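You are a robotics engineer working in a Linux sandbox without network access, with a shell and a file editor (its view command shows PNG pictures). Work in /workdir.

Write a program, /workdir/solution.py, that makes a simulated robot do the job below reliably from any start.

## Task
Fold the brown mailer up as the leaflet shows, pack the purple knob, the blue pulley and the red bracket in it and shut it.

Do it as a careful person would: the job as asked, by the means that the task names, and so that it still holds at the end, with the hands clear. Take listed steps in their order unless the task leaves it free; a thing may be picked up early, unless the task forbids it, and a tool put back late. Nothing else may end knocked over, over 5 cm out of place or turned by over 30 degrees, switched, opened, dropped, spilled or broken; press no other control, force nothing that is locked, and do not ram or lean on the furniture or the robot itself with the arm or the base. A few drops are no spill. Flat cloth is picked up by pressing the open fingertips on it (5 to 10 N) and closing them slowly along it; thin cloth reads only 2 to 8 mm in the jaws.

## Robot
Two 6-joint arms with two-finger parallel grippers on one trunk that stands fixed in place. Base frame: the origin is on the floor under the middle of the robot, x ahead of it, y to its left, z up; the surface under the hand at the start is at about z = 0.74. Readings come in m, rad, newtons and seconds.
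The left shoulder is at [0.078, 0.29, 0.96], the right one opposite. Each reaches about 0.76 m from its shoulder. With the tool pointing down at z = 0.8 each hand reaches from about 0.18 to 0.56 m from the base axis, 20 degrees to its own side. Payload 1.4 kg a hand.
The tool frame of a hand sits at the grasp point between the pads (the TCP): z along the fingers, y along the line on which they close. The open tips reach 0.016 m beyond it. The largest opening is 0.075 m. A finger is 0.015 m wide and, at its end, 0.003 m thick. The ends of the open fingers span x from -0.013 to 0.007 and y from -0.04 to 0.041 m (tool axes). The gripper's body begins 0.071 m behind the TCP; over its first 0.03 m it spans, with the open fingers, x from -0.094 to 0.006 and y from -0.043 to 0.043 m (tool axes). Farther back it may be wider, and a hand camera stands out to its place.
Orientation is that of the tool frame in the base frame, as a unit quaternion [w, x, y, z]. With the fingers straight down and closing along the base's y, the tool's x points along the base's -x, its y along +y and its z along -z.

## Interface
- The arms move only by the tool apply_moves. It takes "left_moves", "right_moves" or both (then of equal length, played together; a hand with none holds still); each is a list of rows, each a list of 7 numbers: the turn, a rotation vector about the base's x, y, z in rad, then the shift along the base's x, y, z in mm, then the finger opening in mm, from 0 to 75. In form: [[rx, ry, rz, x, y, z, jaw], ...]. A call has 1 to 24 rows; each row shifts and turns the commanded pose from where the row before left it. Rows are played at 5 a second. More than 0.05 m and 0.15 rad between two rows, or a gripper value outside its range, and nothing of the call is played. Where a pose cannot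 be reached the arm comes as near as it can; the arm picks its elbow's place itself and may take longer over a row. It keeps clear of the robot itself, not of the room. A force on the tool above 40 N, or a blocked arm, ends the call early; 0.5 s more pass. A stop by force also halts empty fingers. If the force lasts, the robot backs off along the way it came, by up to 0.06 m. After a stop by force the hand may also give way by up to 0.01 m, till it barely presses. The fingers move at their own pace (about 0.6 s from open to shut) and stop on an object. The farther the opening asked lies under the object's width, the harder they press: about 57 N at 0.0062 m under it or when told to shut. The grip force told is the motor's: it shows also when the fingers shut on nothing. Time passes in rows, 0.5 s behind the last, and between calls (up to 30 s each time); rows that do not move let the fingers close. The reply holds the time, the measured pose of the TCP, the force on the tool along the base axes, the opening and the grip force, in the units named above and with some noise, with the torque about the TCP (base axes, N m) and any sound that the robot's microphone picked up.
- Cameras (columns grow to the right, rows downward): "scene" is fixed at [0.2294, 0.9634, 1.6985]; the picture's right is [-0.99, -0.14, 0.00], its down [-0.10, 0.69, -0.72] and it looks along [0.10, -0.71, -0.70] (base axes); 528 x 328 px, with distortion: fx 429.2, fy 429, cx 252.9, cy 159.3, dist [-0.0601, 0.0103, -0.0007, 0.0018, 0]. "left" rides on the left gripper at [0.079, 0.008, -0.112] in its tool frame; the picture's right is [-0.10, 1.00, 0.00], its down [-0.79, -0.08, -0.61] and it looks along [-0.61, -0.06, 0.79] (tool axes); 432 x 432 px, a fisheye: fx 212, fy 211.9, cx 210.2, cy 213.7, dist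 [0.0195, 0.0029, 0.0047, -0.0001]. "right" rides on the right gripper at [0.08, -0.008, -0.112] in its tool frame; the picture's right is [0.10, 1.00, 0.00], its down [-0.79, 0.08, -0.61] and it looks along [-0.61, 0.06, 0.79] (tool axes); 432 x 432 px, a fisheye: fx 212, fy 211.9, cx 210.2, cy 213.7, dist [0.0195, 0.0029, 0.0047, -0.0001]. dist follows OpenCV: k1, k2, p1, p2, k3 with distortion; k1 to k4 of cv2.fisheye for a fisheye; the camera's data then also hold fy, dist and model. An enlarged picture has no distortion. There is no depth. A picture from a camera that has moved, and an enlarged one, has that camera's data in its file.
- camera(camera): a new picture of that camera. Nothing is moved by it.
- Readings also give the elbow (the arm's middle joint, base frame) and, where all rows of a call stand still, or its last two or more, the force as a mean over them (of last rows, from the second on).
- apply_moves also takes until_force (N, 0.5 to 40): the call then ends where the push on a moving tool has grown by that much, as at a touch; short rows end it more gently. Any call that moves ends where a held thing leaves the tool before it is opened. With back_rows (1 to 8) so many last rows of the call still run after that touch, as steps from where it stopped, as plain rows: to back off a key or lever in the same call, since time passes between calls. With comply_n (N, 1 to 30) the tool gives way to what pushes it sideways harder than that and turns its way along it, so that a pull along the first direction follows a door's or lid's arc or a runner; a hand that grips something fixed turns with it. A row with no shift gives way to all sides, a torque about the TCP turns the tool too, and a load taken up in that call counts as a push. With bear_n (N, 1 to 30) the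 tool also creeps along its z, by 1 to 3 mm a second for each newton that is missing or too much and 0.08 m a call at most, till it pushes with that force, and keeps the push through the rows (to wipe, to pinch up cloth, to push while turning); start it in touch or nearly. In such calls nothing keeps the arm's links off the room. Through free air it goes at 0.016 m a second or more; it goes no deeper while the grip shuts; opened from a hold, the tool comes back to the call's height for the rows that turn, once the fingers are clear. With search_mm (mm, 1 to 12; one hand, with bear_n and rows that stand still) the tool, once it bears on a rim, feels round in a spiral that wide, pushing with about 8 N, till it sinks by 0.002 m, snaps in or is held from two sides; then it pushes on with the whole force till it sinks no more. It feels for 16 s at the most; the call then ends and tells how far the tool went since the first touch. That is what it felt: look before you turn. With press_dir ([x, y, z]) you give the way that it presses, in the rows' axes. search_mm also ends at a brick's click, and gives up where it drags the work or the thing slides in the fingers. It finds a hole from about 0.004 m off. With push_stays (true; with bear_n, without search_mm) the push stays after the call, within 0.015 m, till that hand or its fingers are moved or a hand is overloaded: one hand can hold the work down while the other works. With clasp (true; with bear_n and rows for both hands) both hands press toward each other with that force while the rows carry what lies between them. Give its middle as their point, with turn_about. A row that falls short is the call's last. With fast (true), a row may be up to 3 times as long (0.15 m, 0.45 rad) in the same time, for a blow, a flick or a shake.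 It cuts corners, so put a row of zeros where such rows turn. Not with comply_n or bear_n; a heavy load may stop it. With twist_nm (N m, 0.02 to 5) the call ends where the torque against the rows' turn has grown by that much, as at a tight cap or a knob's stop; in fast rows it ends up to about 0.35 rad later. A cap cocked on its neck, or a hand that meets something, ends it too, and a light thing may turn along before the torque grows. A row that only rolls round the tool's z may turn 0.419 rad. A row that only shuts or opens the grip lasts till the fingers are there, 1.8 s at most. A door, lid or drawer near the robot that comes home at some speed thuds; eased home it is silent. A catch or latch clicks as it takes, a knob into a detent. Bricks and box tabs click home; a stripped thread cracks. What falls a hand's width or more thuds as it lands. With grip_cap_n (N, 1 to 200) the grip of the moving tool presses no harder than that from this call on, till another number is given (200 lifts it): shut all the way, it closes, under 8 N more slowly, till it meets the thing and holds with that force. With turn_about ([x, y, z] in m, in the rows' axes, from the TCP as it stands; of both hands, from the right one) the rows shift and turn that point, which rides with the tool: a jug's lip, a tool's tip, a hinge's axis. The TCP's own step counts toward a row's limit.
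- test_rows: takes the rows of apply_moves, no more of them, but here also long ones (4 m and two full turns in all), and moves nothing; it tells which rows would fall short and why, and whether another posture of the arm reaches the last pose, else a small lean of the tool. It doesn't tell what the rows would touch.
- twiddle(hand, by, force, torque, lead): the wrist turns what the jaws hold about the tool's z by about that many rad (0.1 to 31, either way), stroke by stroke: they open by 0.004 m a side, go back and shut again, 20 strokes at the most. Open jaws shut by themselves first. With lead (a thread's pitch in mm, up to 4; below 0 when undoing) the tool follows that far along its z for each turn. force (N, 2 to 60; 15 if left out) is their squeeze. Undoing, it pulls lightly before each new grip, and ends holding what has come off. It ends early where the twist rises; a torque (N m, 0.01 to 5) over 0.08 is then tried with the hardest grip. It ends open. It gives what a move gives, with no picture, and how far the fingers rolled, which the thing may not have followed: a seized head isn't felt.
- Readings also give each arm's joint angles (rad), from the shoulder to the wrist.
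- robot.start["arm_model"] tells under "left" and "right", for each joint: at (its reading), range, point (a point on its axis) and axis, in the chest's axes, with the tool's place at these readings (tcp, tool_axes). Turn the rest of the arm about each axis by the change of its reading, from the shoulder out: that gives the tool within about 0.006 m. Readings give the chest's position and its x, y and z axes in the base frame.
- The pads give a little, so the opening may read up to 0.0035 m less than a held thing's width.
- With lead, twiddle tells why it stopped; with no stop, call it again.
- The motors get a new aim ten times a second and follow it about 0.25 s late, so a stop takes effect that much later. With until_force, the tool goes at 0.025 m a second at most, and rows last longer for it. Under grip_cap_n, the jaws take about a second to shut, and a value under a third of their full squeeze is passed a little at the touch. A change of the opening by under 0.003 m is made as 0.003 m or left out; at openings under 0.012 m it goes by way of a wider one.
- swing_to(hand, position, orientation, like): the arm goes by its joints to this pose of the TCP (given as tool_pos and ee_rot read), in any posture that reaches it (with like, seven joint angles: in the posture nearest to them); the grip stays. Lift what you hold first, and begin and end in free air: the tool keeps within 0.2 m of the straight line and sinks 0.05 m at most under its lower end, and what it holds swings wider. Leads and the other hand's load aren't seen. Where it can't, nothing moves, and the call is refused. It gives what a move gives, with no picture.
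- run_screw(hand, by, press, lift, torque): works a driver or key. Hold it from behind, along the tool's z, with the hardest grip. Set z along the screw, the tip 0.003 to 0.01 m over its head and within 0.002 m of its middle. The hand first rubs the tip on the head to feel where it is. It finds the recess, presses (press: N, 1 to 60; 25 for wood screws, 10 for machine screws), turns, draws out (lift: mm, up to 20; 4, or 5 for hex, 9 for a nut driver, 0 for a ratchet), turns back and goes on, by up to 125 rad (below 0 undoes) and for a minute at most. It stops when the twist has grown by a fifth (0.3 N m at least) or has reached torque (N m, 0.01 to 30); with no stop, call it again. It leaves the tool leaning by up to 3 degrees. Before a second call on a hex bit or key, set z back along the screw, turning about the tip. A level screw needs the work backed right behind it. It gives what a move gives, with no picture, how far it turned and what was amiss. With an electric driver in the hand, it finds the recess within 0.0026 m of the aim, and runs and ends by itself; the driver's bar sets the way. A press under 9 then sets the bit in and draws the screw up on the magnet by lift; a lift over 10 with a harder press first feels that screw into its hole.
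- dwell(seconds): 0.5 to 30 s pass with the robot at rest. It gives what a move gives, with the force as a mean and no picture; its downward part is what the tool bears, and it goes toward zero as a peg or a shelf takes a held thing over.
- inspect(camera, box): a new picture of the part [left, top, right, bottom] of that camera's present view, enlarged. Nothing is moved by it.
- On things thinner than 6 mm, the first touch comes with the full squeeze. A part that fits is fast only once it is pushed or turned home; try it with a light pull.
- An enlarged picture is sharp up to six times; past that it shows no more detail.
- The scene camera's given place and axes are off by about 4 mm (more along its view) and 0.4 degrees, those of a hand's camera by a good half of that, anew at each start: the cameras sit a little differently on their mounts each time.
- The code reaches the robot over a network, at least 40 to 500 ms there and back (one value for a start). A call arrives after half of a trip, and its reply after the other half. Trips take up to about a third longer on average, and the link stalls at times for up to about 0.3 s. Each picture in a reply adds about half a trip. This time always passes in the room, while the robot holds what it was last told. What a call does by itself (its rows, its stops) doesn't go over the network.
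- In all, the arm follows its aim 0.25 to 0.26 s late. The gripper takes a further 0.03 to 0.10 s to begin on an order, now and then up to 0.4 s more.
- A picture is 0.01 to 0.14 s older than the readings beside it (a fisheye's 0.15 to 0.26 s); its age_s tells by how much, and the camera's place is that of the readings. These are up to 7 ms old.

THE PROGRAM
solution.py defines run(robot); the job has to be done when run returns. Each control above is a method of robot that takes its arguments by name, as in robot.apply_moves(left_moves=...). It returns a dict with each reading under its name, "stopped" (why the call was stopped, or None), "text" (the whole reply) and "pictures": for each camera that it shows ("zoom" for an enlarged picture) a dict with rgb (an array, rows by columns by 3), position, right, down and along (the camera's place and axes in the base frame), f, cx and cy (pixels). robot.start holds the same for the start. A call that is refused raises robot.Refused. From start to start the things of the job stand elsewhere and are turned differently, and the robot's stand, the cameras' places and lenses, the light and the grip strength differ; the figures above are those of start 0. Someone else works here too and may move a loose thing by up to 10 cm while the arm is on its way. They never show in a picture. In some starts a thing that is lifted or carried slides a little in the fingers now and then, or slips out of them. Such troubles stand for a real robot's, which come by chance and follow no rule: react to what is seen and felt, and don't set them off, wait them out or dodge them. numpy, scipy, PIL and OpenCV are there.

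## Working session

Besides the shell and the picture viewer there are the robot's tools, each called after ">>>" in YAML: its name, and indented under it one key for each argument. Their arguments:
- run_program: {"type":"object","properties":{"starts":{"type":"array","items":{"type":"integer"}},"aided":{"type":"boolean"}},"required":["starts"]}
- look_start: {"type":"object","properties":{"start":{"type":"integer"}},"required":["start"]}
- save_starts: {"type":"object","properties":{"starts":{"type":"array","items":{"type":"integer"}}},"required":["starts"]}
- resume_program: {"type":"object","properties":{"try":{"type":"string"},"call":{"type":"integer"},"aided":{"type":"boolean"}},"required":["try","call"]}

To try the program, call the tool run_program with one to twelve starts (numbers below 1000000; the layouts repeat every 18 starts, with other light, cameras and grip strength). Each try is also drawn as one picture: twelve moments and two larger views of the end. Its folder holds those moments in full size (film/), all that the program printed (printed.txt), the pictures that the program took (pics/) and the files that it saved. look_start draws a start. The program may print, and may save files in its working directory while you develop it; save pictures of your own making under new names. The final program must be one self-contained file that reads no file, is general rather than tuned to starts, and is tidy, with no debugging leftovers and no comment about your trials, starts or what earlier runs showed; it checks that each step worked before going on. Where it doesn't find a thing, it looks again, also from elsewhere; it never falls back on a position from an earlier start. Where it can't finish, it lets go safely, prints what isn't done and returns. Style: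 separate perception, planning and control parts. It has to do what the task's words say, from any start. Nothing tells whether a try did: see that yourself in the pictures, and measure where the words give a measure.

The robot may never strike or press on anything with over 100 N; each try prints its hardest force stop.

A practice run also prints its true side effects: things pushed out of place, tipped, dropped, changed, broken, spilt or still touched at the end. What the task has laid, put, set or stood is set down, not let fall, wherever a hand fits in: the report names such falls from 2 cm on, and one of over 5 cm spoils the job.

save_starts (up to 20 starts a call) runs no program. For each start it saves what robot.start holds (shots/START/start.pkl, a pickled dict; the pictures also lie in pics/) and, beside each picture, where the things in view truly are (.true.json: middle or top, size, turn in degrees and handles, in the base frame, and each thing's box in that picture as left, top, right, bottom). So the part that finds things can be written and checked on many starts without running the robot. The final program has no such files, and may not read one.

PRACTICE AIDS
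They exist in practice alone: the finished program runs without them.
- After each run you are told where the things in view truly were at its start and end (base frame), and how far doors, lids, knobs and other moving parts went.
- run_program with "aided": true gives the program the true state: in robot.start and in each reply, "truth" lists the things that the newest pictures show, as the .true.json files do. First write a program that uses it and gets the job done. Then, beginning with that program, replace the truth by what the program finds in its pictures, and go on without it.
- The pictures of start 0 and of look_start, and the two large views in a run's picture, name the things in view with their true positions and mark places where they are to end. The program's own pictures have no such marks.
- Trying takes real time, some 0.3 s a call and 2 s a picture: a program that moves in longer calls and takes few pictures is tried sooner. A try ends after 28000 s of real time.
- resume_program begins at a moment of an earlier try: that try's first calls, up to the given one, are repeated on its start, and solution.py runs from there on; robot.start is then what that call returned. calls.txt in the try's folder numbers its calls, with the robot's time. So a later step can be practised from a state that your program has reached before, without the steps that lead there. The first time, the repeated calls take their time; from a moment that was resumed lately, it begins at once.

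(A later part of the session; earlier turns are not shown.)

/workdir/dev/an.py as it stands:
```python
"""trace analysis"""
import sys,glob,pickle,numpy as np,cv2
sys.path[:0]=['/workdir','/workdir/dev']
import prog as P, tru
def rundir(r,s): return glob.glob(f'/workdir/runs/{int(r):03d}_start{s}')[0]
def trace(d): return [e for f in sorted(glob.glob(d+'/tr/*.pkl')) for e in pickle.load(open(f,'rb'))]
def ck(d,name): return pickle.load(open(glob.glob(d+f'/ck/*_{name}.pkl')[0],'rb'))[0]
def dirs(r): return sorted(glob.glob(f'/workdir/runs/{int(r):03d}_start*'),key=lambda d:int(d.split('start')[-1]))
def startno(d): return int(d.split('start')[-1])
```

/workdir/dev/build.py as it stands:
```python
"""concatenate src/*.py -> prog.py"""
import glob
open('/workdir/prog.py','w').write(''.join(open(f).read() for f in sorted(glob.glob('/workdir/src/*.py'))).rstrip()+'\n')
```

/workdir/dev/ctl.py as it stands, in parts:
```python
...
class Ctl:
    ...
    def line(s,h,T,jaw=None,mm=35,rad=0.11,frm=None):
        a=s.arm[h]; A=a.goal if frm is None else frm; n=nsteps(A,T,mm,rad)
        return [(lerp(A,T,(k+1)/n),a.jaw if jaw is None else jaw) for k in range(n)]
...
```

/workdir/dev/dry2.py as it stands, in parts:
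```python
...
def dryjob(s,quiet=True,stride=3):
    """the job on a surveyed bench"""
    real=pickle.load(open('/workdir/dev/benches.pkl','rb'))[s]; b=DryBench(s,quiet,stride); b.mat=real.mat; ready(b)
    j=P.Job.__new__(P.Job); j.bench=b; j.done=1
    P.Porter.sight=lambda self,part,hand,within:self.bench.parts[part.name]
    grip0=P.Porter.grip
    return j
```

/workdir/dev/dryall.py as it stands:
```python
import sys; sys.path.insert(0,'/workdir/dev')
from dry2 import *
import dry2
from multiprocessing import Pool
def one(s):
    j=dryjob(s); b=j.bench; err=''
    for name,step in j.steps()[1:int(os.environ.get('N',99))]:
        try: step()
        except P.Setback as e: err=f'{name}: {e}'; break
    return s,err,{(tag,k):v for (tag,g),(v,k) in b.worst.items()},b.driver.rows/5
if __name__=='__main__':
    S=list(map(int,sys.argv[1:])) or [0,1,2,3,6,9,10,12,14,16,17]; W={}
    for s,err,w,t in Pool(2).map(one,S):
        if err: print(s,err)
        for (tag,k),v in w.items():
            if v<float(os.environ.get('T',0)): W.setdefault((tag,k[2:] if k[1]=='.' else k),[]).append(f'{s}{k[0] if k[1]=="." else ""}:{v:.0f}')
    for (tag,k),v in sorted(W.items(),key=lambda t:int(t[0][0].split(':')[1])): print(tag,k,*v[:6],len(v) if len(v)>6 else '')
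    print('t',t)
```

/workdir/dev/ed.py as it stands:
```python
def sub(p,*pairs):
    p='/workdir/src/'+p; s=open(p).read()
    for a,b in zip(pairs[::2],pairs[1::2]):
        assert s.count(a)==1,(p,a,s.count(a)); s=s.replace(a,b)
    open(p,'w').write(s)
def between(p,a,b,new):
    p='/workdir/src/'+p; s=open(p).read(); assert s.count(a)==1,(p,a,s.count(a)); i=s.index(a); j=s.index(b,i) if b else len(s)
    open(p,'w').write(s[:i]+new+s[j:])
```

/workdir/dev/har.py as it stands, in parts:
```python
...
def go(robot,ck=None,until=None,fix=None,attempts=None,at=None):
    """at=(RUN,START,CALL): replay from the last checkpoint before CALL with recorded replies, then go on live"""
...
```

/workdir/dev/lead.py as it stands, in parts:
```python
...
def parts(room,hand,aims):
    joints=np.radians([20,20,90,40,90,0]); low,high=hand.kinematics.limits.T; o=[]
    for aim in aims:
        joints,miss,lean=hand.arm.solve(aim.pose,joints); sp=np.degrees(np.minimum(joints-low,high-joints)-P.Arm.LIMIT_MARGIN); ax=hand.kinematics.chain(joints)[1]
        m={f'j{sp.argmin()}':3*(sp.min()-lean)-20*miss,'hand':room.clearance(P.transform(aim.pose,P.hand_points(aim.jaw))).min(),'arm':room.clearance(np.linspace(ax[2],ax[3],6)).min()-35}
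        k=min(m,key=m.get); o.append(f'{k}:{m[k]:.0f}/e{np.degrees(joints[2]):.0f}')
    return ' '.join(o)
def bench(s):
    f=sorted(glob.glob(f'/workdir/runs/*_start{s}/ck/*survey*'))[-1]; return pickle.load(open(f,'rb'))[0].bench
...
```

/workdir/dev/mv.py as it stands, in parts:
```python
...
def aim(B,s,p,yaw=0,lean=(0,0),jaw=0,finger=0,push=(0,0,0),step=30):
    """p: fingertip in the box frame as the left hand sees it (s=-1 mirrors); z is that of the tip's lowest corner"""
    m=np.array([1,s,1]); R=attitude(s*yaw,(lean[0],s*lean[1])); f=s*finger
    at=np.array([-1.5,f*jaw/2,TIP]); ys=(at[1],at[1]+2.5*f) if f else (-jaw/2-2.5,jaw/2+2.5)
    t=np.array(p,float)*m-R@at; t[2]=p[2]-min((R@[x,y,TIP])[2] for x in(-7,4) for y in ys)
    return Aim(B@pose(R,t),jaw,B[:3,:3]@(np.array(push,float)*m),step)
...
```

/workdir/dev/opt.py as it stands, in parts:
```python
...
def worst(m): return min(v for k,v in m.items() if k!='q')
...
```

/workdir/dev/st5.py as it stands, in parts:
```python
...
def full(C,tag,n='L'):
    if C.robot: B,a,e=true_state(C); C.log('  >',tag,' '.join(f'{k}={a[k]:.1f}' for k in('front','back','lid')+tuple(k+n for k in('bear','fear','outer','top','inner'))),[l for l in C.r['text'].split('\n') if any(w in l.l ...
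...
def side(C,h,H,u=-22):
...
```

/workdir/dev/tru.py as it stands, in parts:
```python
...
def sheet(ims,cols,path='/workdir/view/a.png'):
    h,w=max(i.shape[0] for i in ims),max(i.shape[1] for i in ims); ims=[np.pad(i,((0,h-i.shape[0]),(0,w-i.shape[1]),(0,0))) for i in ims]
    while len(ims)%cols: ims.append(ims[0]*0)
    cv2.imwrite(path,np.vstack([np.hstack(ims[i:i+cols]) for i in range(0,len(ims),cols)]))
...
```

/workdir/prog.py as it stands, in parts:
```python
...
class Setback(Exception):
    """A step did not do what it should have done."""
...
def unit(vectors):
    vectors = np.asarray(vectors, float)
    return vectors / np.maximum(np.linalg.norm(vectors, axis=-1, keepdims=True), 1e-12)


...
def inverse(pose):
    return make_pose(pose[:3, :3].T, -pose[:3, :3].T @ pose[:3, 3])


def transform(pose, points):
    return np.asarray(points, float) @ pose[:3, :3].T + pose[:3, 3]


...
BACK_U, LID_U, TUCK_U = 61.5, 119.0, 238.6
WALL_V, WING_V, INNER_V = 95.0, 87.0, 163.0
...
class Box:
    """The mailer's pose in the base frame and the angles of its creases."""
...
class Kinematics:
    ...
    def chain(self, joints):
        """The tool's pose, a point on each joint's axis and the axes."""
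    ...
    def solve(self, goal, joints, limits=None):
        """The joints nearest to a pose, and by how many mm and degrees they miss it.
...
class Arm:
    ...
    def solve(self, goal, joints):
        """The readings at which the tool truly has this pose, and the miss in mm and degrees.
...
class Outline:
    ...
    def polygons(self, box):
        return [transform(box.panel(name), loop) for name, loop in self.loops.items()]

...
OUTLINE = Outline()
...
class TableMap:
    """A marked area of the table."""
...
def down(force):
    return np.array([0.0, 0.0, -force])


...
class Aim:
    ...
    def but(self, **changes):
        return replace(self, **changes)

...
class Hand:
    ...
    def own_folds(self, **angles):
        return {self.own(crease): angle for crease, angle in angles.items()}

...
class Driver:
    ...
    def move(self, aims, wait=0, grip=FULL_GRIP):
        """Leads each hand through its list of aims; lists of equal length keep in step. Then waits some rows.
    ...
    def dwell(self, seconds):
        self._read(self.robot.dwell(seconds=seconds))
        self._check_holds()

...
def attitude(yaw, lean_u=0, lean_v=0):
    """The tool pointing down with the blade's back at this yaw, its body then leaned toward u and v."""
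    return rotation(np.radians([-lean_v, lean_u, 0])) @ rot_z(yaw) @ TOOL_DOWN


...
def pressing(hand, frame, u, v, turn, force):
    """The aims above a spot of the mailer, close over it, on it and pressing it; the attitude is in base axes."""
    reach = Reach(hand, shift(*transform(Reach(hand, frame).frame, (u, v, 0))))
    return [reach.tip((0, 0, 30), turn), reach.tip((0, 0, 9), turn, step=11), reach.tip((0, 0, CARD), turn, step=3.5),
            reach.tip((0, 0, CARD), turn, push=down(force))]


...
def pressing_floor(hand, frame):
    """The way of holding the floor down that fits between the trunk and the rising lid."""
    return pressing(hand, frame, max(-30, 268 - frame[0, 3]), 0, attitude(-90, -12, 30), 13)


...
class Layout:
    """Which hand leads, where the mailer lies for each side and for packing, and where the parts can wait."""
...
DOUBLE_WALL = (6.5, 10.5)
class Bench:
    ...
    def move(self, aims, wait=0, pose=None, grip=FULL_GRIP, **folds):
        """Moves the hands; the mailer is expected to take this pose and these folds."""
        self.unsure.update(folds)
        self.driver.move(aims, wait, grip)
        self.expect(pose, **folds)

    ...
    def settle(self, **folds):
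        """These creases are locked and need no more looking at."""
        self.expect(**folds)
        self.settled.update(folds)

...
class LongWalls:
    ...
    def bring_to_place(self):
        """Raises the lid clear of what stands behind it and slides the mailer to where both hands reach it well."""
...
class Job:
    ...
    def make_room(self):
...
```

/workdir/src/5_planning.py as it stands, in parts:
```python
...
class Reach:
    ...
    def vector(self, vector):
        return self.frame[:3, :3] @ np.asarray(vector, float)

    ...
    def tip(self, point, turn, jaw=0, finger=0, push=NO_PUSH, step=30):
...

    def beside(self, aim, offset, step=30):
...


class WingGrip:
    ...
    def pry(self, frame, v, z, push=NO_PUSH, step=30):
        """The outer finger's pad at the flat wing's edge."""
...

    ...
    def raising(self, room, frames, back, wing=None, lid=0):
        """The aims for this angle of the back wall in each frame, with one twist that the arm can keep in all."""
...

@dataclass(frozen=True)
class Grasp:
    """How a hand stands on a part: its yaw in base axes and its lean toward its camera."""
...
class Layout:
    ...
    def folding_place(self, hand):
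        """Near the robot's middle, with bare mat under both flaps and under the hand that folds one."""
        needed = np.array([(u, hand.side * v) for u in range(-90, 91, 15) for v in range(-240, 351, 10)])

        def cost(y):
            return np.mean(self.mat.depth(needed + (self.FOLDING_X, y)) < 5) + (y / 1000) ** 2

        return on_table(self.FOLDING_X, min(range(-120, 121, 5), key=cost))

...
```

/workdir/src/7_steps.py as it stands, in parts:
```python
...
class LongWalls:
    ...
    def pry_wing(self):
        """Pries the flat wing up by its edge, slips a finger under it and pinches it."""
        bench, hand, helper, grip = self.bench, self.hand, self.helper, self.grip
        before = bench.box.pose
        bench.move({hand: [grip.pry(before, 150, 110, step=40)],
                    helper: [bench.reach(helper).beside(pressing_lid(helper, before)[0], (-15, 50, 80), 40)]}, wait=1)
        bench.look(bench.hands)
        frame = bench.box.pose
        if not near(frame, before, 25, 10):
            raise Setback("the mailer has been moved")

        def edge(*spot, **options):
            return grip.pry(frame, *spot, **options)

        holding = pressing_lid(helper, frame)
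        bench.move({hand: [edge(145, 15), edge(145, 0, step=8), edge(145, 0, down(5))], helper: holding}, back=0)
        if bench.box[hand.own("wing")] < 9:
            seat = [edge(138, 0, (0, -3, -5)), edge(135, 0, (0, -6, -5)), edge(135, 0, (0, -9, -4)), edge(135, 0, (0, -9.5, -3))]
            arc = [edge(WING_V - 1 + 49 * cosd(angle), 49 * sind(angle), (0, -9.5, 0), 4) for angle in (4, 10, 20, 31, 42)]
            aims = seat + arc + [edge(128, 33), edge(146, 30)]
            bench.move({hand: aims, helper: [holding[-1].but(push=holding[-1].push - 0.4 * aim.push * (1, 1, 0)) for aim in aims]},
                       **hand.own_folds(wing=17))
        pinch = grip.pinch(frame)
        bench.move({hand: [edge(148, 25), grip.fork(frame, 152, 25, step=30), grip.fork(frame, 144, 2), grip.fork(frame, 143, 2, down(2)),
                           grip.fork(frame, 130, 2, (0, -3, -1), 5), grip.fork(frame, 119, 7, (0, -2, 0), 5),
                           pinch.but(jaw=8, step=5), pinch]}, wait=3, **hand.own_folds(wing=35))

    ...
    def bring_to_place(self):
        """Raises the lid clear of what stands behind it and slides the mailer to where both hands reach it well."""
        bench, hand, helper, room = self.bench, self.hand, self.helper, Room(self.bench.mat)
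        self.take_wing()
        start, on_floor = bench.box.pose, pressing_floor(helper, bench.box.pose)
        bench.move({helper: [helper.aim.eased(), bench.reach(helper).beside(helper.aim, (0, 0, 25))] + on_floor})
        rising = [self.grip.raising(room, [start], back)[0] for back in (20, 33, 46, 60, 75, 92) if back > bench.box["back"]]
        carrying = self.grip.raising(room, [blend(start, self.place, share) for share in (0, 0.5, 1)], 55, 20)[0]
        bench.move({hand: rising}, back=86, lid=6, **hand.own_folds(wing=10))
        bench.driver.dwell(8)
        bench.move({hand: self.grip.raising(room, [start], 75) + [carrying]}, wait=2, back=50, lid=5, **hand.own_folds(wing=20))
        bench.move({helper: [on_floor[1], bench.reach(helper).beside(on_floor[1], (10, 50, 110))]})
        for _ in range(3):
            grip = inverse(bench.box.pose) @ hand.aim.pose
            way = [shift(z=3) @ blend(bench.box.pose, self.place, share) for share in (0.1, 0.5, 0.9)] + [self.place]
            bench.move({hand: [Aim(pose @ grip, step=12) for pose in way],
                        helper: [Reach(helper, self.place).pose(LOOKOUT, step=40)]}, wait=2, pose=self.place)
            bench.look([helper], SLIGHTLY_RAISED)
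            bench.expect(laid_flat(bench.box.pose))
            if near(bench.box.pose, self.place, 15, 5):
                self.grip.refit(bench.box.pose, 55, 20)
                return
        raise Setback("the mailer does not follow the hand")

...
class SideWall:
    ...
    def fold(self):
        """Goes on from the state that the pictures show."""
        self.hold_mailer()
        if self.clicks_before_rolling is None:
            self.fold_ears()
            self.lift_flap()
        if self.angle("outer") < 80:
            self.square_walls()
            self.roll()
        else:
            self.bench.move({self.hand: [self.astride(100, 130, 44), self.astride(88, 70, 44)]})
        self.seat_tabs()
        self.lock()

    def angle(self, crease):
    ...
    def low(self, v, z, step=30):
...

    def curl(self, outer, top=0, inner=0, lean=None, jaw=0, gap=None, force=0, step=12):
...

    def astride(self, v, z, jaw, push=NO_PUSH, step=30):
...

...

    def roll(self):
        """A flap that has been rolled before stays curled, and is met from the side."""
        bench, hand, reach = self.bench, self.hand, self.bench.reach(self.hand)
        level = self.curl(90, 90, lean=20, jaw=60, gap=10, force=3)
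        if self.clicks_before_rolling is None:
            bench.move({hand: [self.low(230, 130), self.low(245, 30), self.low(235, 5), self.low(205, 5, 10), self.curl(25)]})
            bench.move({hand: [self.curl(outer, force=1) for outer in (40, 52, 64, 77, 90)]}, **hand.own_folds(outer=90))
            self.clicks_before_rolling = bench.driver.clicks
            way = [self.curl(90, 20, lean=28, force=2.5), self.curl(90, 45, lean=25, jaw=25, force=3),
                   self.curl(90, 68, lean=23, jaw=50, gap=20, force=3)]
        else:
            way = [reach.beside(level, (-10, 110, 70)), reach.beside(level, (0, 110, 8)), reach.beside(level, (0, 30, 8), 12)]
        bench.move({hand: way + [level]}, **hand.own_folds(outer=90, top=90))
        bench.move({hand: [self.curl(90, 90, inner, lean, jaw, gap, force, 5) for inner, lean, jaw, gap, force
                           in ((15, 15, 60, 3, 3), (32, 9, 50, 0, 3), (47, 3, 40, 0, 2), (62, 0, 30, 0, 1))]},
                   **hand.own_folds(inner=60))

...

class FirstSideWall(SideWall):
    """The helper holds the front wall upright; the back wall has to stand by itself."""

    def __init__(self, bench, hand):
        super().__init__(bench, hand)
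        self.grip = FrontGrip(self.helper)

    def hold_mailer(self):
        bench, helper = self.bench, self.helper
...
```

View /workdir/view/a.png

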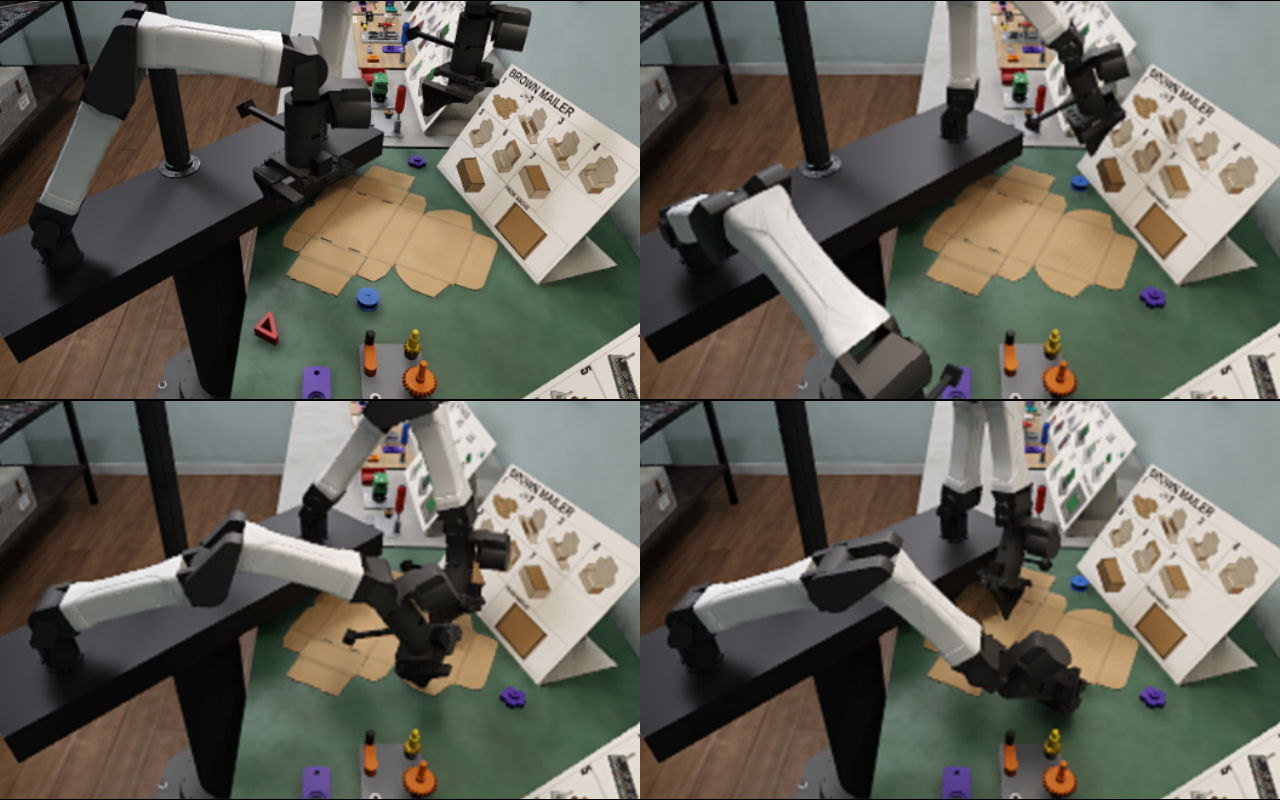

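```bash
cd /workdir && cat > dev/mapv.py <<'E'
import sys,pickle,glob,cv2; sys.path.insert(0,'/workdir/dev')
import an,numpy as np,lead,tru; P=an.P
ims=[]
for s in map(int,sys.argv[1:]):
    b=lead.bench(s); L=P.Layout(b.hands,b.mat,b.box.pose); K=0.8
    px=lambda p:np.int32(np.c_[(700-np.asarray(p).reshape(-1,np.shape(p)[-1])[:,1])*K,(800-np.asarray(p).reshape(-1,np.shape(p)[-1])[:,0])*K])
    im=np.full((int(720*K),int(1300*K),3),90,np.uint8)
    for c,m,bz in zip(P.TableMap.CELLS.reshape(-1,2),b.mat.marked.ravel(),L.busy.marked.ravel()):
        p=px(c)[0]
        if m: cv2.rectangle(im,tuple(map(int,p-4)),tuple(map(int,p+4)),(150,220,150) if not bz else (130,190,200),-1)
    for pose,col in((L.start,(30,60,110)),(L.first,(0,0,255)),(L.second,(255,0,0)),(L.packing,(0,0,0))):
        bx=P.Box(pose,{} if pose is L.start else dict(front=90,back=90))
        for q in P.OUTLINE.polygons(bx): cv2.polylines(im,[px(q)],True,col,1)
    for n,p in b.parts.items(): cv2.circle(im,tuple(map(int,px(p[:3,3])[0])),int(24*K),{'p':(200,0,150),'b':(255,100,0),'r':(0,0,220)}[n[0]],-1)
    cv2.line(im,tuple(map(int,px([160,440])[0])),tuple(map(int,px([160,-440])[0])),(0,0,0),2)
    cv2.putText(im,f'{s} {L.leader.name} {L.first[1,3]:.0f} {L.second[1,3]:.0f} {L.packing[1,3]:.0f}',(5,20),0,0.6,(255,255,255),1); ims.append(im)
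tru.sheet(ims,min(2,len(ims)))
E
python3 dev/mapv.py 15
```

```text
(no output)
```

View /workdir/view/a.png

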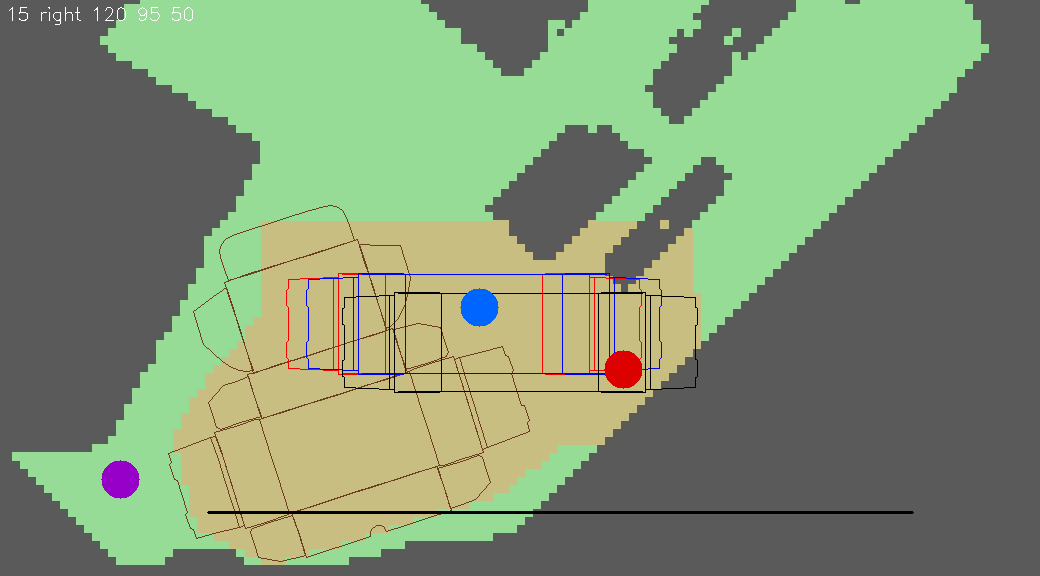

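```bash
cd /workdir && cat > /tmp/pf.py <<'E'
import sys,os; sys.path.insert(0,'/workdir/dev')
from dry2 import *
from multiprocessing import Pool
def one(a):
    s,v,lv=a
    P.pressing_floor=lambda hand,frame:P.pressing(hand,frame,max(-30,268-frame[0,3]),v,P.attitude(-90,-12,lv),13)
    j=dryjob(s,stride=2); b=j.bench; j.make_room(); b.worst={}
    try: j.long_walls.bring_to_place()
    except P.Setback as e: return a,str(e)
    h=j.layout.follower.name[0]
    return a,' '.join(f'{t.split(":")[1][-2:]}{k}:{x:.0f}' for (t,g),(x,k) in b.worst.items() if t.startswith('bring') and k[0] in(h,'h') )
for a,r in Pool(2).map(one,[(s,v,lv) for s in (15,11,8,10,0,5,16) for v,lv in((0,30),(50,30),(70,40),(0,45))]): print(a,r)
E
python3 /tmp/pf.py
```

```text
multiprocessing.pool.RemoteTraceback: 
"""
Traceback (most recent call last):
  File "/tmp/pf.py", line 7, in one
    j=dryjob(s,stride=2); b=j.bench; j.make_room(); b.worst={}
  File "/workdir/dev/dry2.py", line 94, in dryjob
    real=pickle.load(open('/workdir/dev/benches.pkl','rb'))[s]; b=DryBench(s,quiet,stride); b.mat=real.mat; ready(b)
         ~~~~~~~~~~~~~~~~~~~~~~~~~~~~~~~~~~~~~~~~~~~~~~~~~~^^^
KeyError: 11
"""

The above exception was the direct cause of the following exception:

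Traceback (most recent call last):
  File "/tmp/pf.py", line 12, in <module>
    for a,r in Pool(2).map(one,[(s,v,lv) for s in (15,11,8,10,0,5,16) for v,lv in((0,30),(50,30),(70,40),(0,45))]): print(a,r)
               ~~~~~~~~~~~^^^^^^^^^^^^^^^^^^^^^^^^^^^^^^^^^^^^^^^^^^^^^^^^^^^^^^^^^^^^^^^^^^^^^^^^^^^^^^^^^^^^^^^^
KeyError: 11
```

```bash
cd /workdir && python3 - <<'E'
import sys,pickle; sys.path.insert(0,'/workdir/dev')
import lead
pickle.dump({s:lead.bench(s) for s in range(18)},open('/workdir/dev/benches.pkl','wb'))
E
sed -i 's/or \[0,1,2,3,6,9,10,12,14,16,17\]/or list(range(18))/' dev/dryall.py; python3 /tmp/pf.py
```

```text
(15, 0, 30) 62l.j5/tuck:-21 62l.j5/lid:-7 62l.cam/wing:6 64l.j5/lid:-8
(15, 50, 30) 59l.plat:-2 62l.j5/wing:-13 62l.plat:-2 62l.rail-/lid:4 64l.j5/wing:-6 64l.plat:-2 65l.plat:-1
(15, 70, 40) 59l.plat:-7 62l.j5/wing:-8 62l.plat:-7 64l.plat:-7 64l.j5/wing:-7 65l.plat:-7 65l.lean:-5 69l.lean:3
(15, 0, 45) 62l.j5/wing:-26 62l.cam/back_ear:-8 62l.palm/lid:-1 64l.j5/wing:-21 64l.cam/back_ear:-4 64l.rail-/lid:5
(11, 0, 30) 
(11, 50, 30) 
(11, 70, 40) 
(11, 0, 45) 62r.j5/tuck:1
(8, 0, 30) 
(8, 50, 30) 
(8, 70, 40) 
(8, 0, 45) 
(10, 0, 30) 
(10, 50, 30) 
(10, 70, 40) 
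(10, 0, 45) 
(0, 0, 30) 
(0, 50, 30) 59r.plat:-1 62r.plat:-1 64r.plat:-1 65r.plat:-1
(0, 70, 40) 59r.plat:-9 62r.plat:-9 64r.plat:-9 65r.plat:-9
(0, 0, 45) 62r.cam/back_ear_r:2 64r.cam/back_ear_r:5
(5, 0, 30) 
(5, 50, 30) 
(5, 70, 40) 
(5, 0, 45) 
(16, 0, 30) 
(16, 50, 30) 59r.plat:-1 62r.plat:-1 64r.plat:-1 65r.plat:-0
(16, 70, 40) 
(16, 0, 45) 
```

```bash
cd /workdir && cat dev/ed.py; grep -n "j5" dev/fast.py | head; python3 - <<'E'
import sys; sys.path.insert(0,'/workdir/dev')
import lead,numpy as np; P=lead.P
for s in range(18):
    b=lead.bench(s); L=P.Layout(b.hands,b.mat,b.box.pose); h=L.follower; aim=P.pressing_floor(h,b.box.pose)[-1]
    q=h.arm.solve(aim.pose,np.radians([20,20,90,40,90,0]))[0]; T,pts,ax=h.kinematics.chain(q)
    wrist=P.transform(aim.pose,(-44,0,-185)); rad=P.unit((wrist-pts[0])*(1,1,0)); u,v,z=P.transform(P.inverse(b.box.pose),wrist+85*rad)
    print(s,P.transform(P.inverse(T),pts[3:]).round().tolist() if s<2 else '',round(u),round(v),round(z),round(np.degrees(np.arctan2(z,u-61.5))))
E
```

```text
def sub(p,*pairs):
    p='/workdir/src/'+p; s=open(p).read()
    for a,b in zip(pairs[::2],pairs[1::2]):
        assert s.count(a)==1,(p,a,s.count(a)); s=s.replace(a,b)
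    open(p,'w').write(s)
def between(p,a,b,new):
    p='/workdir/src/'+p; s=open(p).read(); assert s.count(a)==1,(p,a,s.count(a)); i=s.index(a); j=s.index(b,i) if b else len(s)
    open(p,'w').write(s[:i]+new+s[j:])
31:        s.cyl={'j5':(W+20*up,W+85*up,31),'j4':(J4-35*et,J4+35*et,33),'l4':(J4,W+45*up,25),'fore':(E,J4,33),'elb':(E-45*et,E+45*et,40)}
0 [[-46.0, 4.0, -240.0], [-79.0, -18.0, -166.0], [-44.0, -0.0, -131.0]] -12 10 197 110
1 [[-50.0, -9.0, -240.0], [-77.0, 22.0, -166.0], [-44.0, -0.0, -131.0]] -17 1 197 112
2  -21 -3 197 113
3  -7 23 197 109
4  -24 -8 197 114
5  -16 -13 197 111
6  -10 5 197 110
7  -26 9 197 114
8  0 -10 197 107
9  -27 9 197 114
10  40 31 197 96
11  25 4 197 101
12  -17 -17 197 112
13  -12 5 197 111
14  -4 19 197 108
15  85 63 197 83
16  -28 11 197 114
17  1 -23 197 107
```

```bash
cd /workdir && python3 - <<'E'
import sys; sys.path.insert(0,'/workdir/dev')
import lead,numpy as np; P=lead.P
for s in (0,3,8,10,11,14,15,17):
    b=lead.bench(s); L=P.Layout(b.hands,b.mat,b.box.pose); h=L.follower; aim=P.pressing_floor(h,b.box.pose)[-1]
    q=h.arm.solve(aim.pose,np.radians([20,20,90,40,90,0]))[0]; T,pts,ax=h.kinematics.chain(q)
    o=[]
    for sg in(1,-1):
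        u,v,z=P.transform(P.inverse(b.box.pose)@h.arm.base,pts[4]+46*sg*ax[4]); o.append((round(u),round(v),round(z),round(np.degrees(np.arctan2(z,u-61.5)))))
    print(s,h.name,o)
E
```

```text
0 right [(-24, -65, 183, 115), (-17, 11, 235, 108)]
3 left [(-10, 13, 229, 107), (-84, 41, 182, 129)]
8 left [(-7, -13, 240, 106), (-24, 58, 184, 115)]
10 left [(36, 18, 220, 97), (-37, 58, 180, 119)]
11 right [(-19, -62, 180, 114), (23, 5, 227, 100)]
14 left [(-7, 12, 225, 107), (-78, 49, 180, 128)]
15 left [(84, 42, 201, 84), (-3, 64, 181, 110)]
17 right [(-77, -56, 179, 128), (-5, -14, 217, 107)]
```

```bash
cd /workdir && cat > /tmp/e1.py <<'E'
import sys; sys.path.insert(0,'/workdir/dev')
from ed import *
sub('7_steps.py',
'''        bench.move({hand: [grip.pry(before, 150, 110, step=40)],''',
'''        bench.move({hand: [bench.reach(hand).beside(grip.pry(before, 150, 100), (-45, 0, 0), 40)],''',
'''        rising = [self.grip.raising(room, [start], back)[0] for back in (20, 33, 46, 60, 75, 92) if back > bench.box["back"]]
''',
'''        top = highest_back(helper, start)
        rising = [self.grip.raising(room, [start], back)[0] for back in np.linspace(20, top, 6)
                  if back > min(bench.box["back"], top - 1)]
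''',
'''back=86, lid=6, **hand.own_folds(wing=10))''','''back=top - 6, lid=6, **hand.own_folds(wing=10))''',
'''self.grip.raising(room, [start], 75) + [carrying]}''','''self.grip.raising(room, [start], (top + 55) / 2) + [carrying]}''',
'''            self.roll()
        else:
            self.bench.move({self.hand: [self.astride(100, 130, 44), self.astride(88, 70, 44)]})
        self.seat_tabs()
        self.lock()
''','''            self.roll()
        else:
            self.bench.move({self.hand: [self.astride(100, 130, 44), self.astride(88, 72, 44)]})
        self.lock()
''')
between('7_steps.py','    def roll(self):','class FirstSideWall','''    def raise_straight_flap(self):
        bench, hand = self.bench, self.hand
        bench.move({hand: [self.low(230, 130), self.low(245, 30), self.low(235, 5), self.low(205, 5, 10), self.curl(25)]})
        bench.move({hand: [self.curl(outer, force=1) for outer in (40, 52, 64, 77, 90)]}, **hand.own_folds(outer=90))
        self.clicks_before_rolling = bench.driver.clicks
        bench.move({hand: [self.curl(90, 20, lean=28, force=2.5), self.curl(90, 45, lean=25, jaw=25, force=3),
                           self.curl(90, 68, lean=23, jaw=50, gap=20, force=3), self.curl(90, 90, lean=20, jaw=60, gap=10, force=3)]},
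                   **hand.own_folds(top=90))

    def raise_curled_flap(self):
        """A flap that has been rolled before stays curled; the outer finger pushes it upright from the side."""
        reach = self.bench.reach(self.hand)
        upright = reach.tip((-22, 100, 34), attitude(0, -24, 35), 74, 1, (0, -3, 0), 8)
        self.bench.move({self.hand: [reach.beside(upright, (-10, 130, 60)), reach.beside(upright, (0, 110, 0)),
                                     reach.beside(upright, (0, 40, 0), 14), upright]}, wait=2, **self.hand.own_folds(outer=90))

    def roll(self):
        """Turns the inner wall down, and waits for the crease of the wall's top to lose some of its spring."""
        bench, hand, curled = self.bench, self.hand, self.clicks_before_rolling is not None
        if curled:
            self.raise_curled_flap()
        else:
            self.raise_straight_flap()
        inward = bench.reach(hand).vector((0, -3 if curled else 0, 0))
        aims = [self.curl(90, 90, inner, lean, jaw, gap, force, 5) for inner, lean, jaw, gap, force
                in ((15, 15, 60, 3, 3), (32, 9, 50, 0, 3), (47, 3, 40, 0, 2), (62, 0, 30, 0, 1))]
        bench.move({hand: [aim.but(push=aim.push + inward) for aim in aims]}, **hand.own_folds(top=90, inner=60))
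        bench.driver.dwell(9)

    def seat_tabs(self):
        """A hard pinch brings the tabs over their slots; as it eases they slide down into them."""
        bench, hand = self.bench, self.hand
        bench.move({hand: [self.astride(82.7, 22, 34), self.astride(82.7, 3, 34, step=6), self.astride(82.7, 3, 34, down(6))]}, wait=1)
        bench.move({hand: [self.astride(82.7, 5, 34), self.astride(87.7, 6, 20), self.astride(WALL_V, 7, 0)]}, wait=3,
                   **hand.own_folds(top=75, inner=105, front_ear=90, back_ear=90))
        pinched = hand.width
        for grip in (3.5, 2):
            bench.move({hand: [self.astride(WALL_V, 3, 0, down(6))]}, wait=4, grip=grip)
        bench.move({hand: [self.astride(WALL_V, 5, 30)]}, wait=1, grip=bench.driver.grip)
        bench.move({hand: [self.astride(WALL_V, 73, 30)]})
        if not DOUBLE_WALL[0] < pinched < DOUBLE_WALL[1]:
            raise Setback(f"the {hand.name} inner wall did not go down: the jaws closed to {pinched:.1f} mm")

    def press_top(self, u):
        reach, turn = self.bench.reach(self.hand), attitude(-65, -18, 8)
        above = reach.tip((u - 5, 93, 82), turn)
        self.bench.move({self.hand: [above, reach.tip((u, 93, 62), turn, step=6), reach.tip((u, 93, 61), turn, push=down(19))]}, wait=5)
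        self.bench.move({self.hand: [reach.tip((u, 93, 62), turn), above]})

    def lock(self):
        """Seats the tabs and presses on the wall's top, till both have clicked into their slots."""
        bench, hand = self.bench, self.hand
        for u in (-5, -5, -30, 12, -5):
            self.seat_tabs()
            self.press_top(u)
            if bench.driver.clicks >= self.clicks_before_rolling + 2:
                bench.settle(**hand.own_folds(outer=90, top=81, inner=98, front_ear=90, back_ear=90))
                return
            bench.move({hand: [self.astride(88, 72, 44)]})
        raise Setback(f"the tabs of the {hand.name} wall did not click")


''')
sub('5_planning.py','''@dataclass(frozen=True)
class Grasp:''','''def highest_back(helper, frame):
    """How far the back wall can rise before the lid meets the motor that stands out of the helper's wrist."""
    _, points, axes = helper.kinematics.chain(helper.joints)
    u, _, z = transform(inverse(frame) @ helper.arm.base, points[4] + np.outer((46, -46), axes[4])).T
    to_motor = np.degrees(np.arctan2(z, u - BACK_U)).min()
    return 92 if to_motor > 95 else to_motor - 13


@dataclass(frozen=True)
class Grasp:''','range(-120, 121, 5)','range(-140, 141, 5)')
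E
python3 /tmp/e1.py && python3 dev/build.py && T=-3 python3 dev/dryall.py | cut -c1-170
```

```text
pry_wing:1533 lean 15r:-4 
pry_wing:1544 lean 15r:-10 
pry_wing:1549 lean 15r:-13 
pry_wing:1552 gear 15r:-14 
pry_wing:1552 lean 15r:-10 
lift_flap:1755 card.gear 15:-8 
lift_flap:1756 card.gear 15:-8 
lift_flap:1757 card.gear 15:-4 
lift_flap:1759 gear 13r:-3 
pick:1954 plat 15l:-11 
grip:1970 gear 13r:-5 
grip:1970 plat 15l:-25 16r:-4 
put_aside:1998 plat 15l:-25 
t 650.8
```

```bash
cd /workdir
cat > solution.py <<'E'
import sys
sys.path.insert(0,'/workdir/dev')
import har
def run(robot): har.go(robot,attempts=3)
E
```

```text
(no output)
```

>>> run_program:
  starts: [21,22,25,29,33,34,23,18,26,35,30,24]
  aided: true

```text
start 21: the program ran to its end; ended at 695 s after 434 calls; force stops 0; side effects: none; picture: runs/067_start21/film.png
truly, at the start (base frame, m): brown mailer middle [0.389, 0.052, 0.741], turned -107.0 degrees; purple knob middle [0.637, 0.262, 0.75], turned 110.0 degrees; brown mailer inside top [0.393, 0.051, 0.743], turned -107.0 degrees; blue pulley middle [0.462, -0.197, 0.75], turned -128.0 degrees; red bracket middle [0.375, -0.236, 0.75], turned -28.0 degrees; brown mailer front wall middle [0.303, 0.078, 0.741], turned to 0.0 degrees (shut 90.0, open 0.0); brown mailer left front ear middle [0.339, 0.195, 0.741], turned to -0.0 degrees (shut 90.0, open 0.0); brown mailer left outer wall middle [0.426, 0.174, 0.741], turned to 0.0 degrees (shut 90.0, open 0.0); brown mailer left wall top middle [0.435, 0.205, 0.741], turned to 0.0 degrees (shut 90.0, open 0.0); brown mailer right front ear middle [0.269, -0.039, 0.741], turned to -0.0 degrees (shut 90.0, open 0.0); brown mailer left inner wall middle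 [0.444, 0.236, 0.741], turned to 0.0 degrees (shut 90.0, open 0.0); brown mailer right inner wall middle [0.335, -0.131, 0.741], turned to 0.0 degrees (shut 90.0, open 0.0); brown mailer back wall middle [0.476, 0.026, 0.741], turned to -0.0 degrees (shut 90.0, open 0.0); brown mailer right outer wall middle [0.353, -0.07, 0.741], turned to 0.0 degrees (shut 90.0, open 0.0); brown mailer right wall top middle [0.344, -0.101, 0.741], turned to 0.0 degrees (shut 90.0, open 0.0); brown mailer left back ear middle [0.51, 0.144, 0.741], turned to 0.0 degrees (shut 90.0, open 0.0)
truly, at the end (base frame, m): brown mailer right wall top middle [0.365, -0.106, 0.8], turned to 81.6 degrees (shut 90.0, open 0.0); brown mailer left wall top middle [0.354, 0.084, 0.8], turned to 80.5 degrees (shut 90.0, open 0.0); brown mailer left lid wing middle [0.354, 0.075, 0.776], turned to 91.6 degrees (shut 90.0, open 0.0); brown mailer right lid wing middle [0.364, -0.097, 0.776], turned to 94.3 degrees (shut 90.0, open 0.0); brown mailer right outer wall middle [0.365, -0.11, 0.771], turned to 89.6 degrees (shut 90.0, open 0.0); brown mailer right inner wall middle [0.365, -0.103, 0.772], turned to 97.6 degrees (shut 90.0, open 0.0); brown mailer left inner wall middle [0.354, 0.08, 0.772], turned to 98.7 degrees (shut 90.0, open 0.0); brown mailer left outer wall middle [0.354, 0.087, 0.771], turned to 89.6 degrees (shut 90.0, open 0.0); brown mailer lid middle [0.36, -0.011, 0.797], turned to 90.9 degrees (shut 90.0, open 0.0); brown mailer front wall middle [0.298, -0.015, 0.77], turned to 89.2 degrees (shut 90.0, open 0.0); brown mailer tuck flap middle [0.301, -0.015, 0.77], turned to 88.7 degrees (shut 90.0, open 0.0); brown mailer back wall middle [0.42, -0.008, 0.771], turned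 to 91.2 degrees (shut 90.0, open 0.0); crank middle [0.456, -0.36, 0.766], turned 90.0 degrees; spool pinion middle [0.526, -0.346, 0.774], turned -90.0 degrees; crank gear middle [0.526, -0.416, 0.783], turned -90.0 degrees; spacer tube middle [0.456, -0.45, 0.763], turned -90.0 degrees
truly, parts that move: brown mailer front wall turns from 90 (shut) to 0 (open) degrees: 0 at the start, 0 to 91 on the way, 89.2 at the end; brown mailer left front ear turns from 90 (shut) to 0 (open) degrees: -0 at the start, -0 to 172 on the way, 89.5 at the end; brown mailer left outer wall turns from 90 (shut) to 0 (open) degrees: 0 at the start, 0 to 90.4 on the way, 89.6 at the end; brown mailer left wall top turns from 90 (shut) to 0 (open) degrees: 0 at the start, 0 to 98.7 on the way, 80.5 at the end; brown mailer right front ear turns from 90 (shut) to 0 (open) degrees: -0 at the start, -0 to 167.8 on the way, 89.5 at the end; brown mailer left inner wall turns from 90 (shut) to 0 (open) degrees: 0 at the start, 0 to 109.8 on the way, 98.7 at the end; brown mailer right inner wall turns from 90 (shut) to 0 (open) degrees: 0 at the start, 0 to 110.8 on the way, 97.6 at the end; brown mailer back wall turns from 90 (shut) to 0 (open) degrees: -0 at the start, -0 to 148.2 on the way, 91.2 at the end
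t 694.1 calls 434 cpu 24

start 22: the program ran to its end; ended at 388 s after 273 calls; force stops 2, the hardest at 41 N; side effects: none; picture: runs/067_start22/film.png
truly, at the start (base frame, m): brown mailer middle [0.32, -0.01, 0.741], turned -71.0 degrees; purple knob middle [0.521, 0.238, 0.75], turned -118.0 degrees; brown mailer inside top [0.324, -0.009, 0.743], turned -71.0 degrees; blue pulley middle [0.534, -0.234, 0.75], turned 15.0 degrees; red bracket middle [0.287, -0.295, 0.75], turned 56.0 degrees; brown mailer right front ear middle [0.276, -0.155, 0.741], turned to -0.0 degrees (shut 90.0, open 0.0); brown mailer left outer wall middle [0.278, 0.11, 0.741], turned to 0.0 degrees (shut 90.0, open 0.0); brown mailer right outer wall middle [0.362, -0.13, 0.741], turned to 0.0 degrees (shut 90.0, open 0.0); brown mailer left front ear middle [0.195, 0.076, 0.741], turned to -0.0 degrees (shut 90.0, open 0.0); brown mailer right wall top middle [0.373, -0.161, 0.741], turned to 0.0 degrees (shut 90.0, open 0.0); brown mailer left wall top middle [0.267, 0.141, 0.741], turned to 0.0 degrees (shut 90.0, open 0.0); brown mailer front wall middle [0.235, -0.04, 0.741], turned to 0.0 degrees (shut 90.0, open 0.0); brown mailer right inner wall middle [0.383, -0.191, 0.741], turned to 0.0 degrees (shut 90.0, open 0.0); brown mailer left inner wall middle [0.257, 0.171, 0.741], turned to 0.0 degrees (shut 90.0, open 0.0); brown mailer left back ear middle [0.364, 0.135, 0.741], turned to 0.0 degrees (shut 90.0, open 0.0); brown mailer back wall middle [0.406, 0.02, 0.741], turned to -0.0 degrees (shut 90.0, open 0.0)
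truly, at the end (base frame, m): brown mailer middle [0.426, 0.026, 0.741], turned -89.0 degrees; purple knob middle [0.521, 0.238, 0.75], turned -118.0 degrees; brown mailer inside top [0.43, 0.026, 0.743], turned -89.0 degrees; blue pulley middle [0.579, -0.235, 0.75], turned 13.0 degrees; red bracket middle [0.269, -0.309, 0.75], turned 106.0 degrees; brown mailer left lid wing middle [0.494, 0.135, 0.861], turned to 0.1 degrees (shut 90.0, open 0.0); brown mailer right lid wing middle [0.495, -0.081, 0.861], turned to 4.7 degrees (shut 90.0, open 0.0); brown mailer right inner wall middle [0.427, -0.091, 0.803], turned to 68.6 degrees (shut 90.0, open 0.0); brown mailer tuck flap middle [0.5, 0.027, 0.944], turned to -0.0 degrees (shut 90.0, open 0.0); brown mailer right front ear middle [0.371, -0.07, 0.78], turned to 89.0 degrees (shut 90.0, open 0.0); brown mailer right wall top middle [0.428, -0.115, 0.785], turned to 37.7 degrees (shut 90.0, open 0.0); brown mailer left front ear middle [0.346, 0.147, 0.764], turned to -0.2 degrees (shut 90.0, open 0.0); brown mailer lid middle [0.495, 0.027, 0.859], turned to 1.0 degrees (shut 90.0, open 0.0); brown mailer right outer wall middle [0.427, -0.093, 0.762], turned to 43.6 degrees (shut 90.0, open 0.0); brown mailer right back ear middle [0.463, -0.07, 0.771], turned to 85.6 degrees (shut 90.0, open 0.0); brown mailer left outer wall middle [0.424, 0.154, 0.742], turned to 0.2 degrees (shut 90.0, open 0.0)
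truly, parts that move: brown mailer right front ear turns from 90 (shut) to 0 (open) degrees: -0 at the start, -0 to 161.6 on the way, 89 at the end; brown mailer left outer wall turns from 90 (shut) to 0 (open) degrees: 0 at the start, 0 to 0.9 on the way, 0.2 at the end; brown mailer right outer wall turns from 90 (shut) to 0 (open) degrees: 0 at the start, 0 to 90.5 on the way, 43.6 at the end; brown mailer left front ear turns from 90 (shut) to 0 (open) degrees: -0 at the start, -0.2 to -0 on the way, -0.2 at the end; brown mailer right wall top turns from 90 (shut) to 0 (open) degrees: 0 at the start, 0 to 75 on the way, 37.7 at the end; brown mailer left wall top turns from 90 (shut) to 0 (open) degrees: 0 at the start, 0 to 0.1 on the way, 0 at the end; brown mailer front wall turns from 90 (shut) to 0 (open) degrees: 0 at the start, 0 to 91.9 on the way, 53.2 at the end; brown mailer right inner wall turns from 90 (shut) to 0 (open) degrees: 0 at the start, 0 to 116.6 on the way, 68.6 at the end
While folding the first side: stopped in row 8 (right hand): the force on the tool passed its limit at 41 N (the readings are from after the stop); the commanded pose is now the measured one
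While folding the first side: the left hand missed the front wall: it closed to 4.4 mm
While folding the first side: stopped in row 8 (right hand): the force on the tool passed its limit at 41 N (the readings are from after the stop); the commanded pose is now the measured one
Not done: folding the first side; folding the second side; packing the parts; shutting the lid
t 388.1 calls 273 cpu 20

start 25: the program ran to its end; ended at 714 s after 467 calls; force stops 0; side effects: none; picture: runs/067_start25/film.png
truly, at the start (base frame, m): brown mailer middle [0.306, -0.01, 0.741], turned -116.0 degrees; purple knob middle [0.511, 0.165, 0.75], turned 126.0 degrees; brown mailer inside top [0.31, -0.012, 0.743], turned -116.0 degrees; blue pulley middle [0.425, -0.283, 0.75], turned 157.0 degrees; red bracket middle [0.344, -0.264, 0.75], turned -168.0 degrees; brown mailer front wall middle [0.225, 0.03, 0.741], turned to 0.0 degrees (shut 90.0, open 0.0); brown mailer left front ear middle [0.28, 0.139, 0.741], turned to -0.0 degrees (shut 90.0, open 0.0); brown mailer left outer wall middle [0.363, 0.104, 0.741], turned to 0.0 degrees (shut 90.0, open 0.0); brown mailer left wall top middle [0.377, 0.133, 0.741], turned to 0.0 degrees (shut 90.0, open 0.0); brown mailer back wall middle [0.388, -0.05, 0.741], turned to -0.0 degrees (shut 90.0, open 0.0); brown mailer left inner wall middle [0.391, 0.162, 0.741], turned to 0.0 degrees (shut 90.0, open 0.0); brown mailer right back ear middle [0.332, -0.159, 0.741], turned to 0.0 degrees (shut 90.0, open 0.0); brown mailer right outer wall middle [0.25, -0.124, 0.741], turned to 0.0 degrees (shut 90.0, open 0.0); brown mailer right wall top middle [0.236, -0.153, 0.741], turned to 0.0 degrees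 (shut 90.0, open 0.0); brown mailer left back ear middle [0.44, 0.06, 0.741], turned to 0.0 degrees (shut 90.0, open 0.0); brown mailer right front ear middle [0.172, -0.08, 0.741], turned to -0.0 degrees (shut 90.0, open 0.0)
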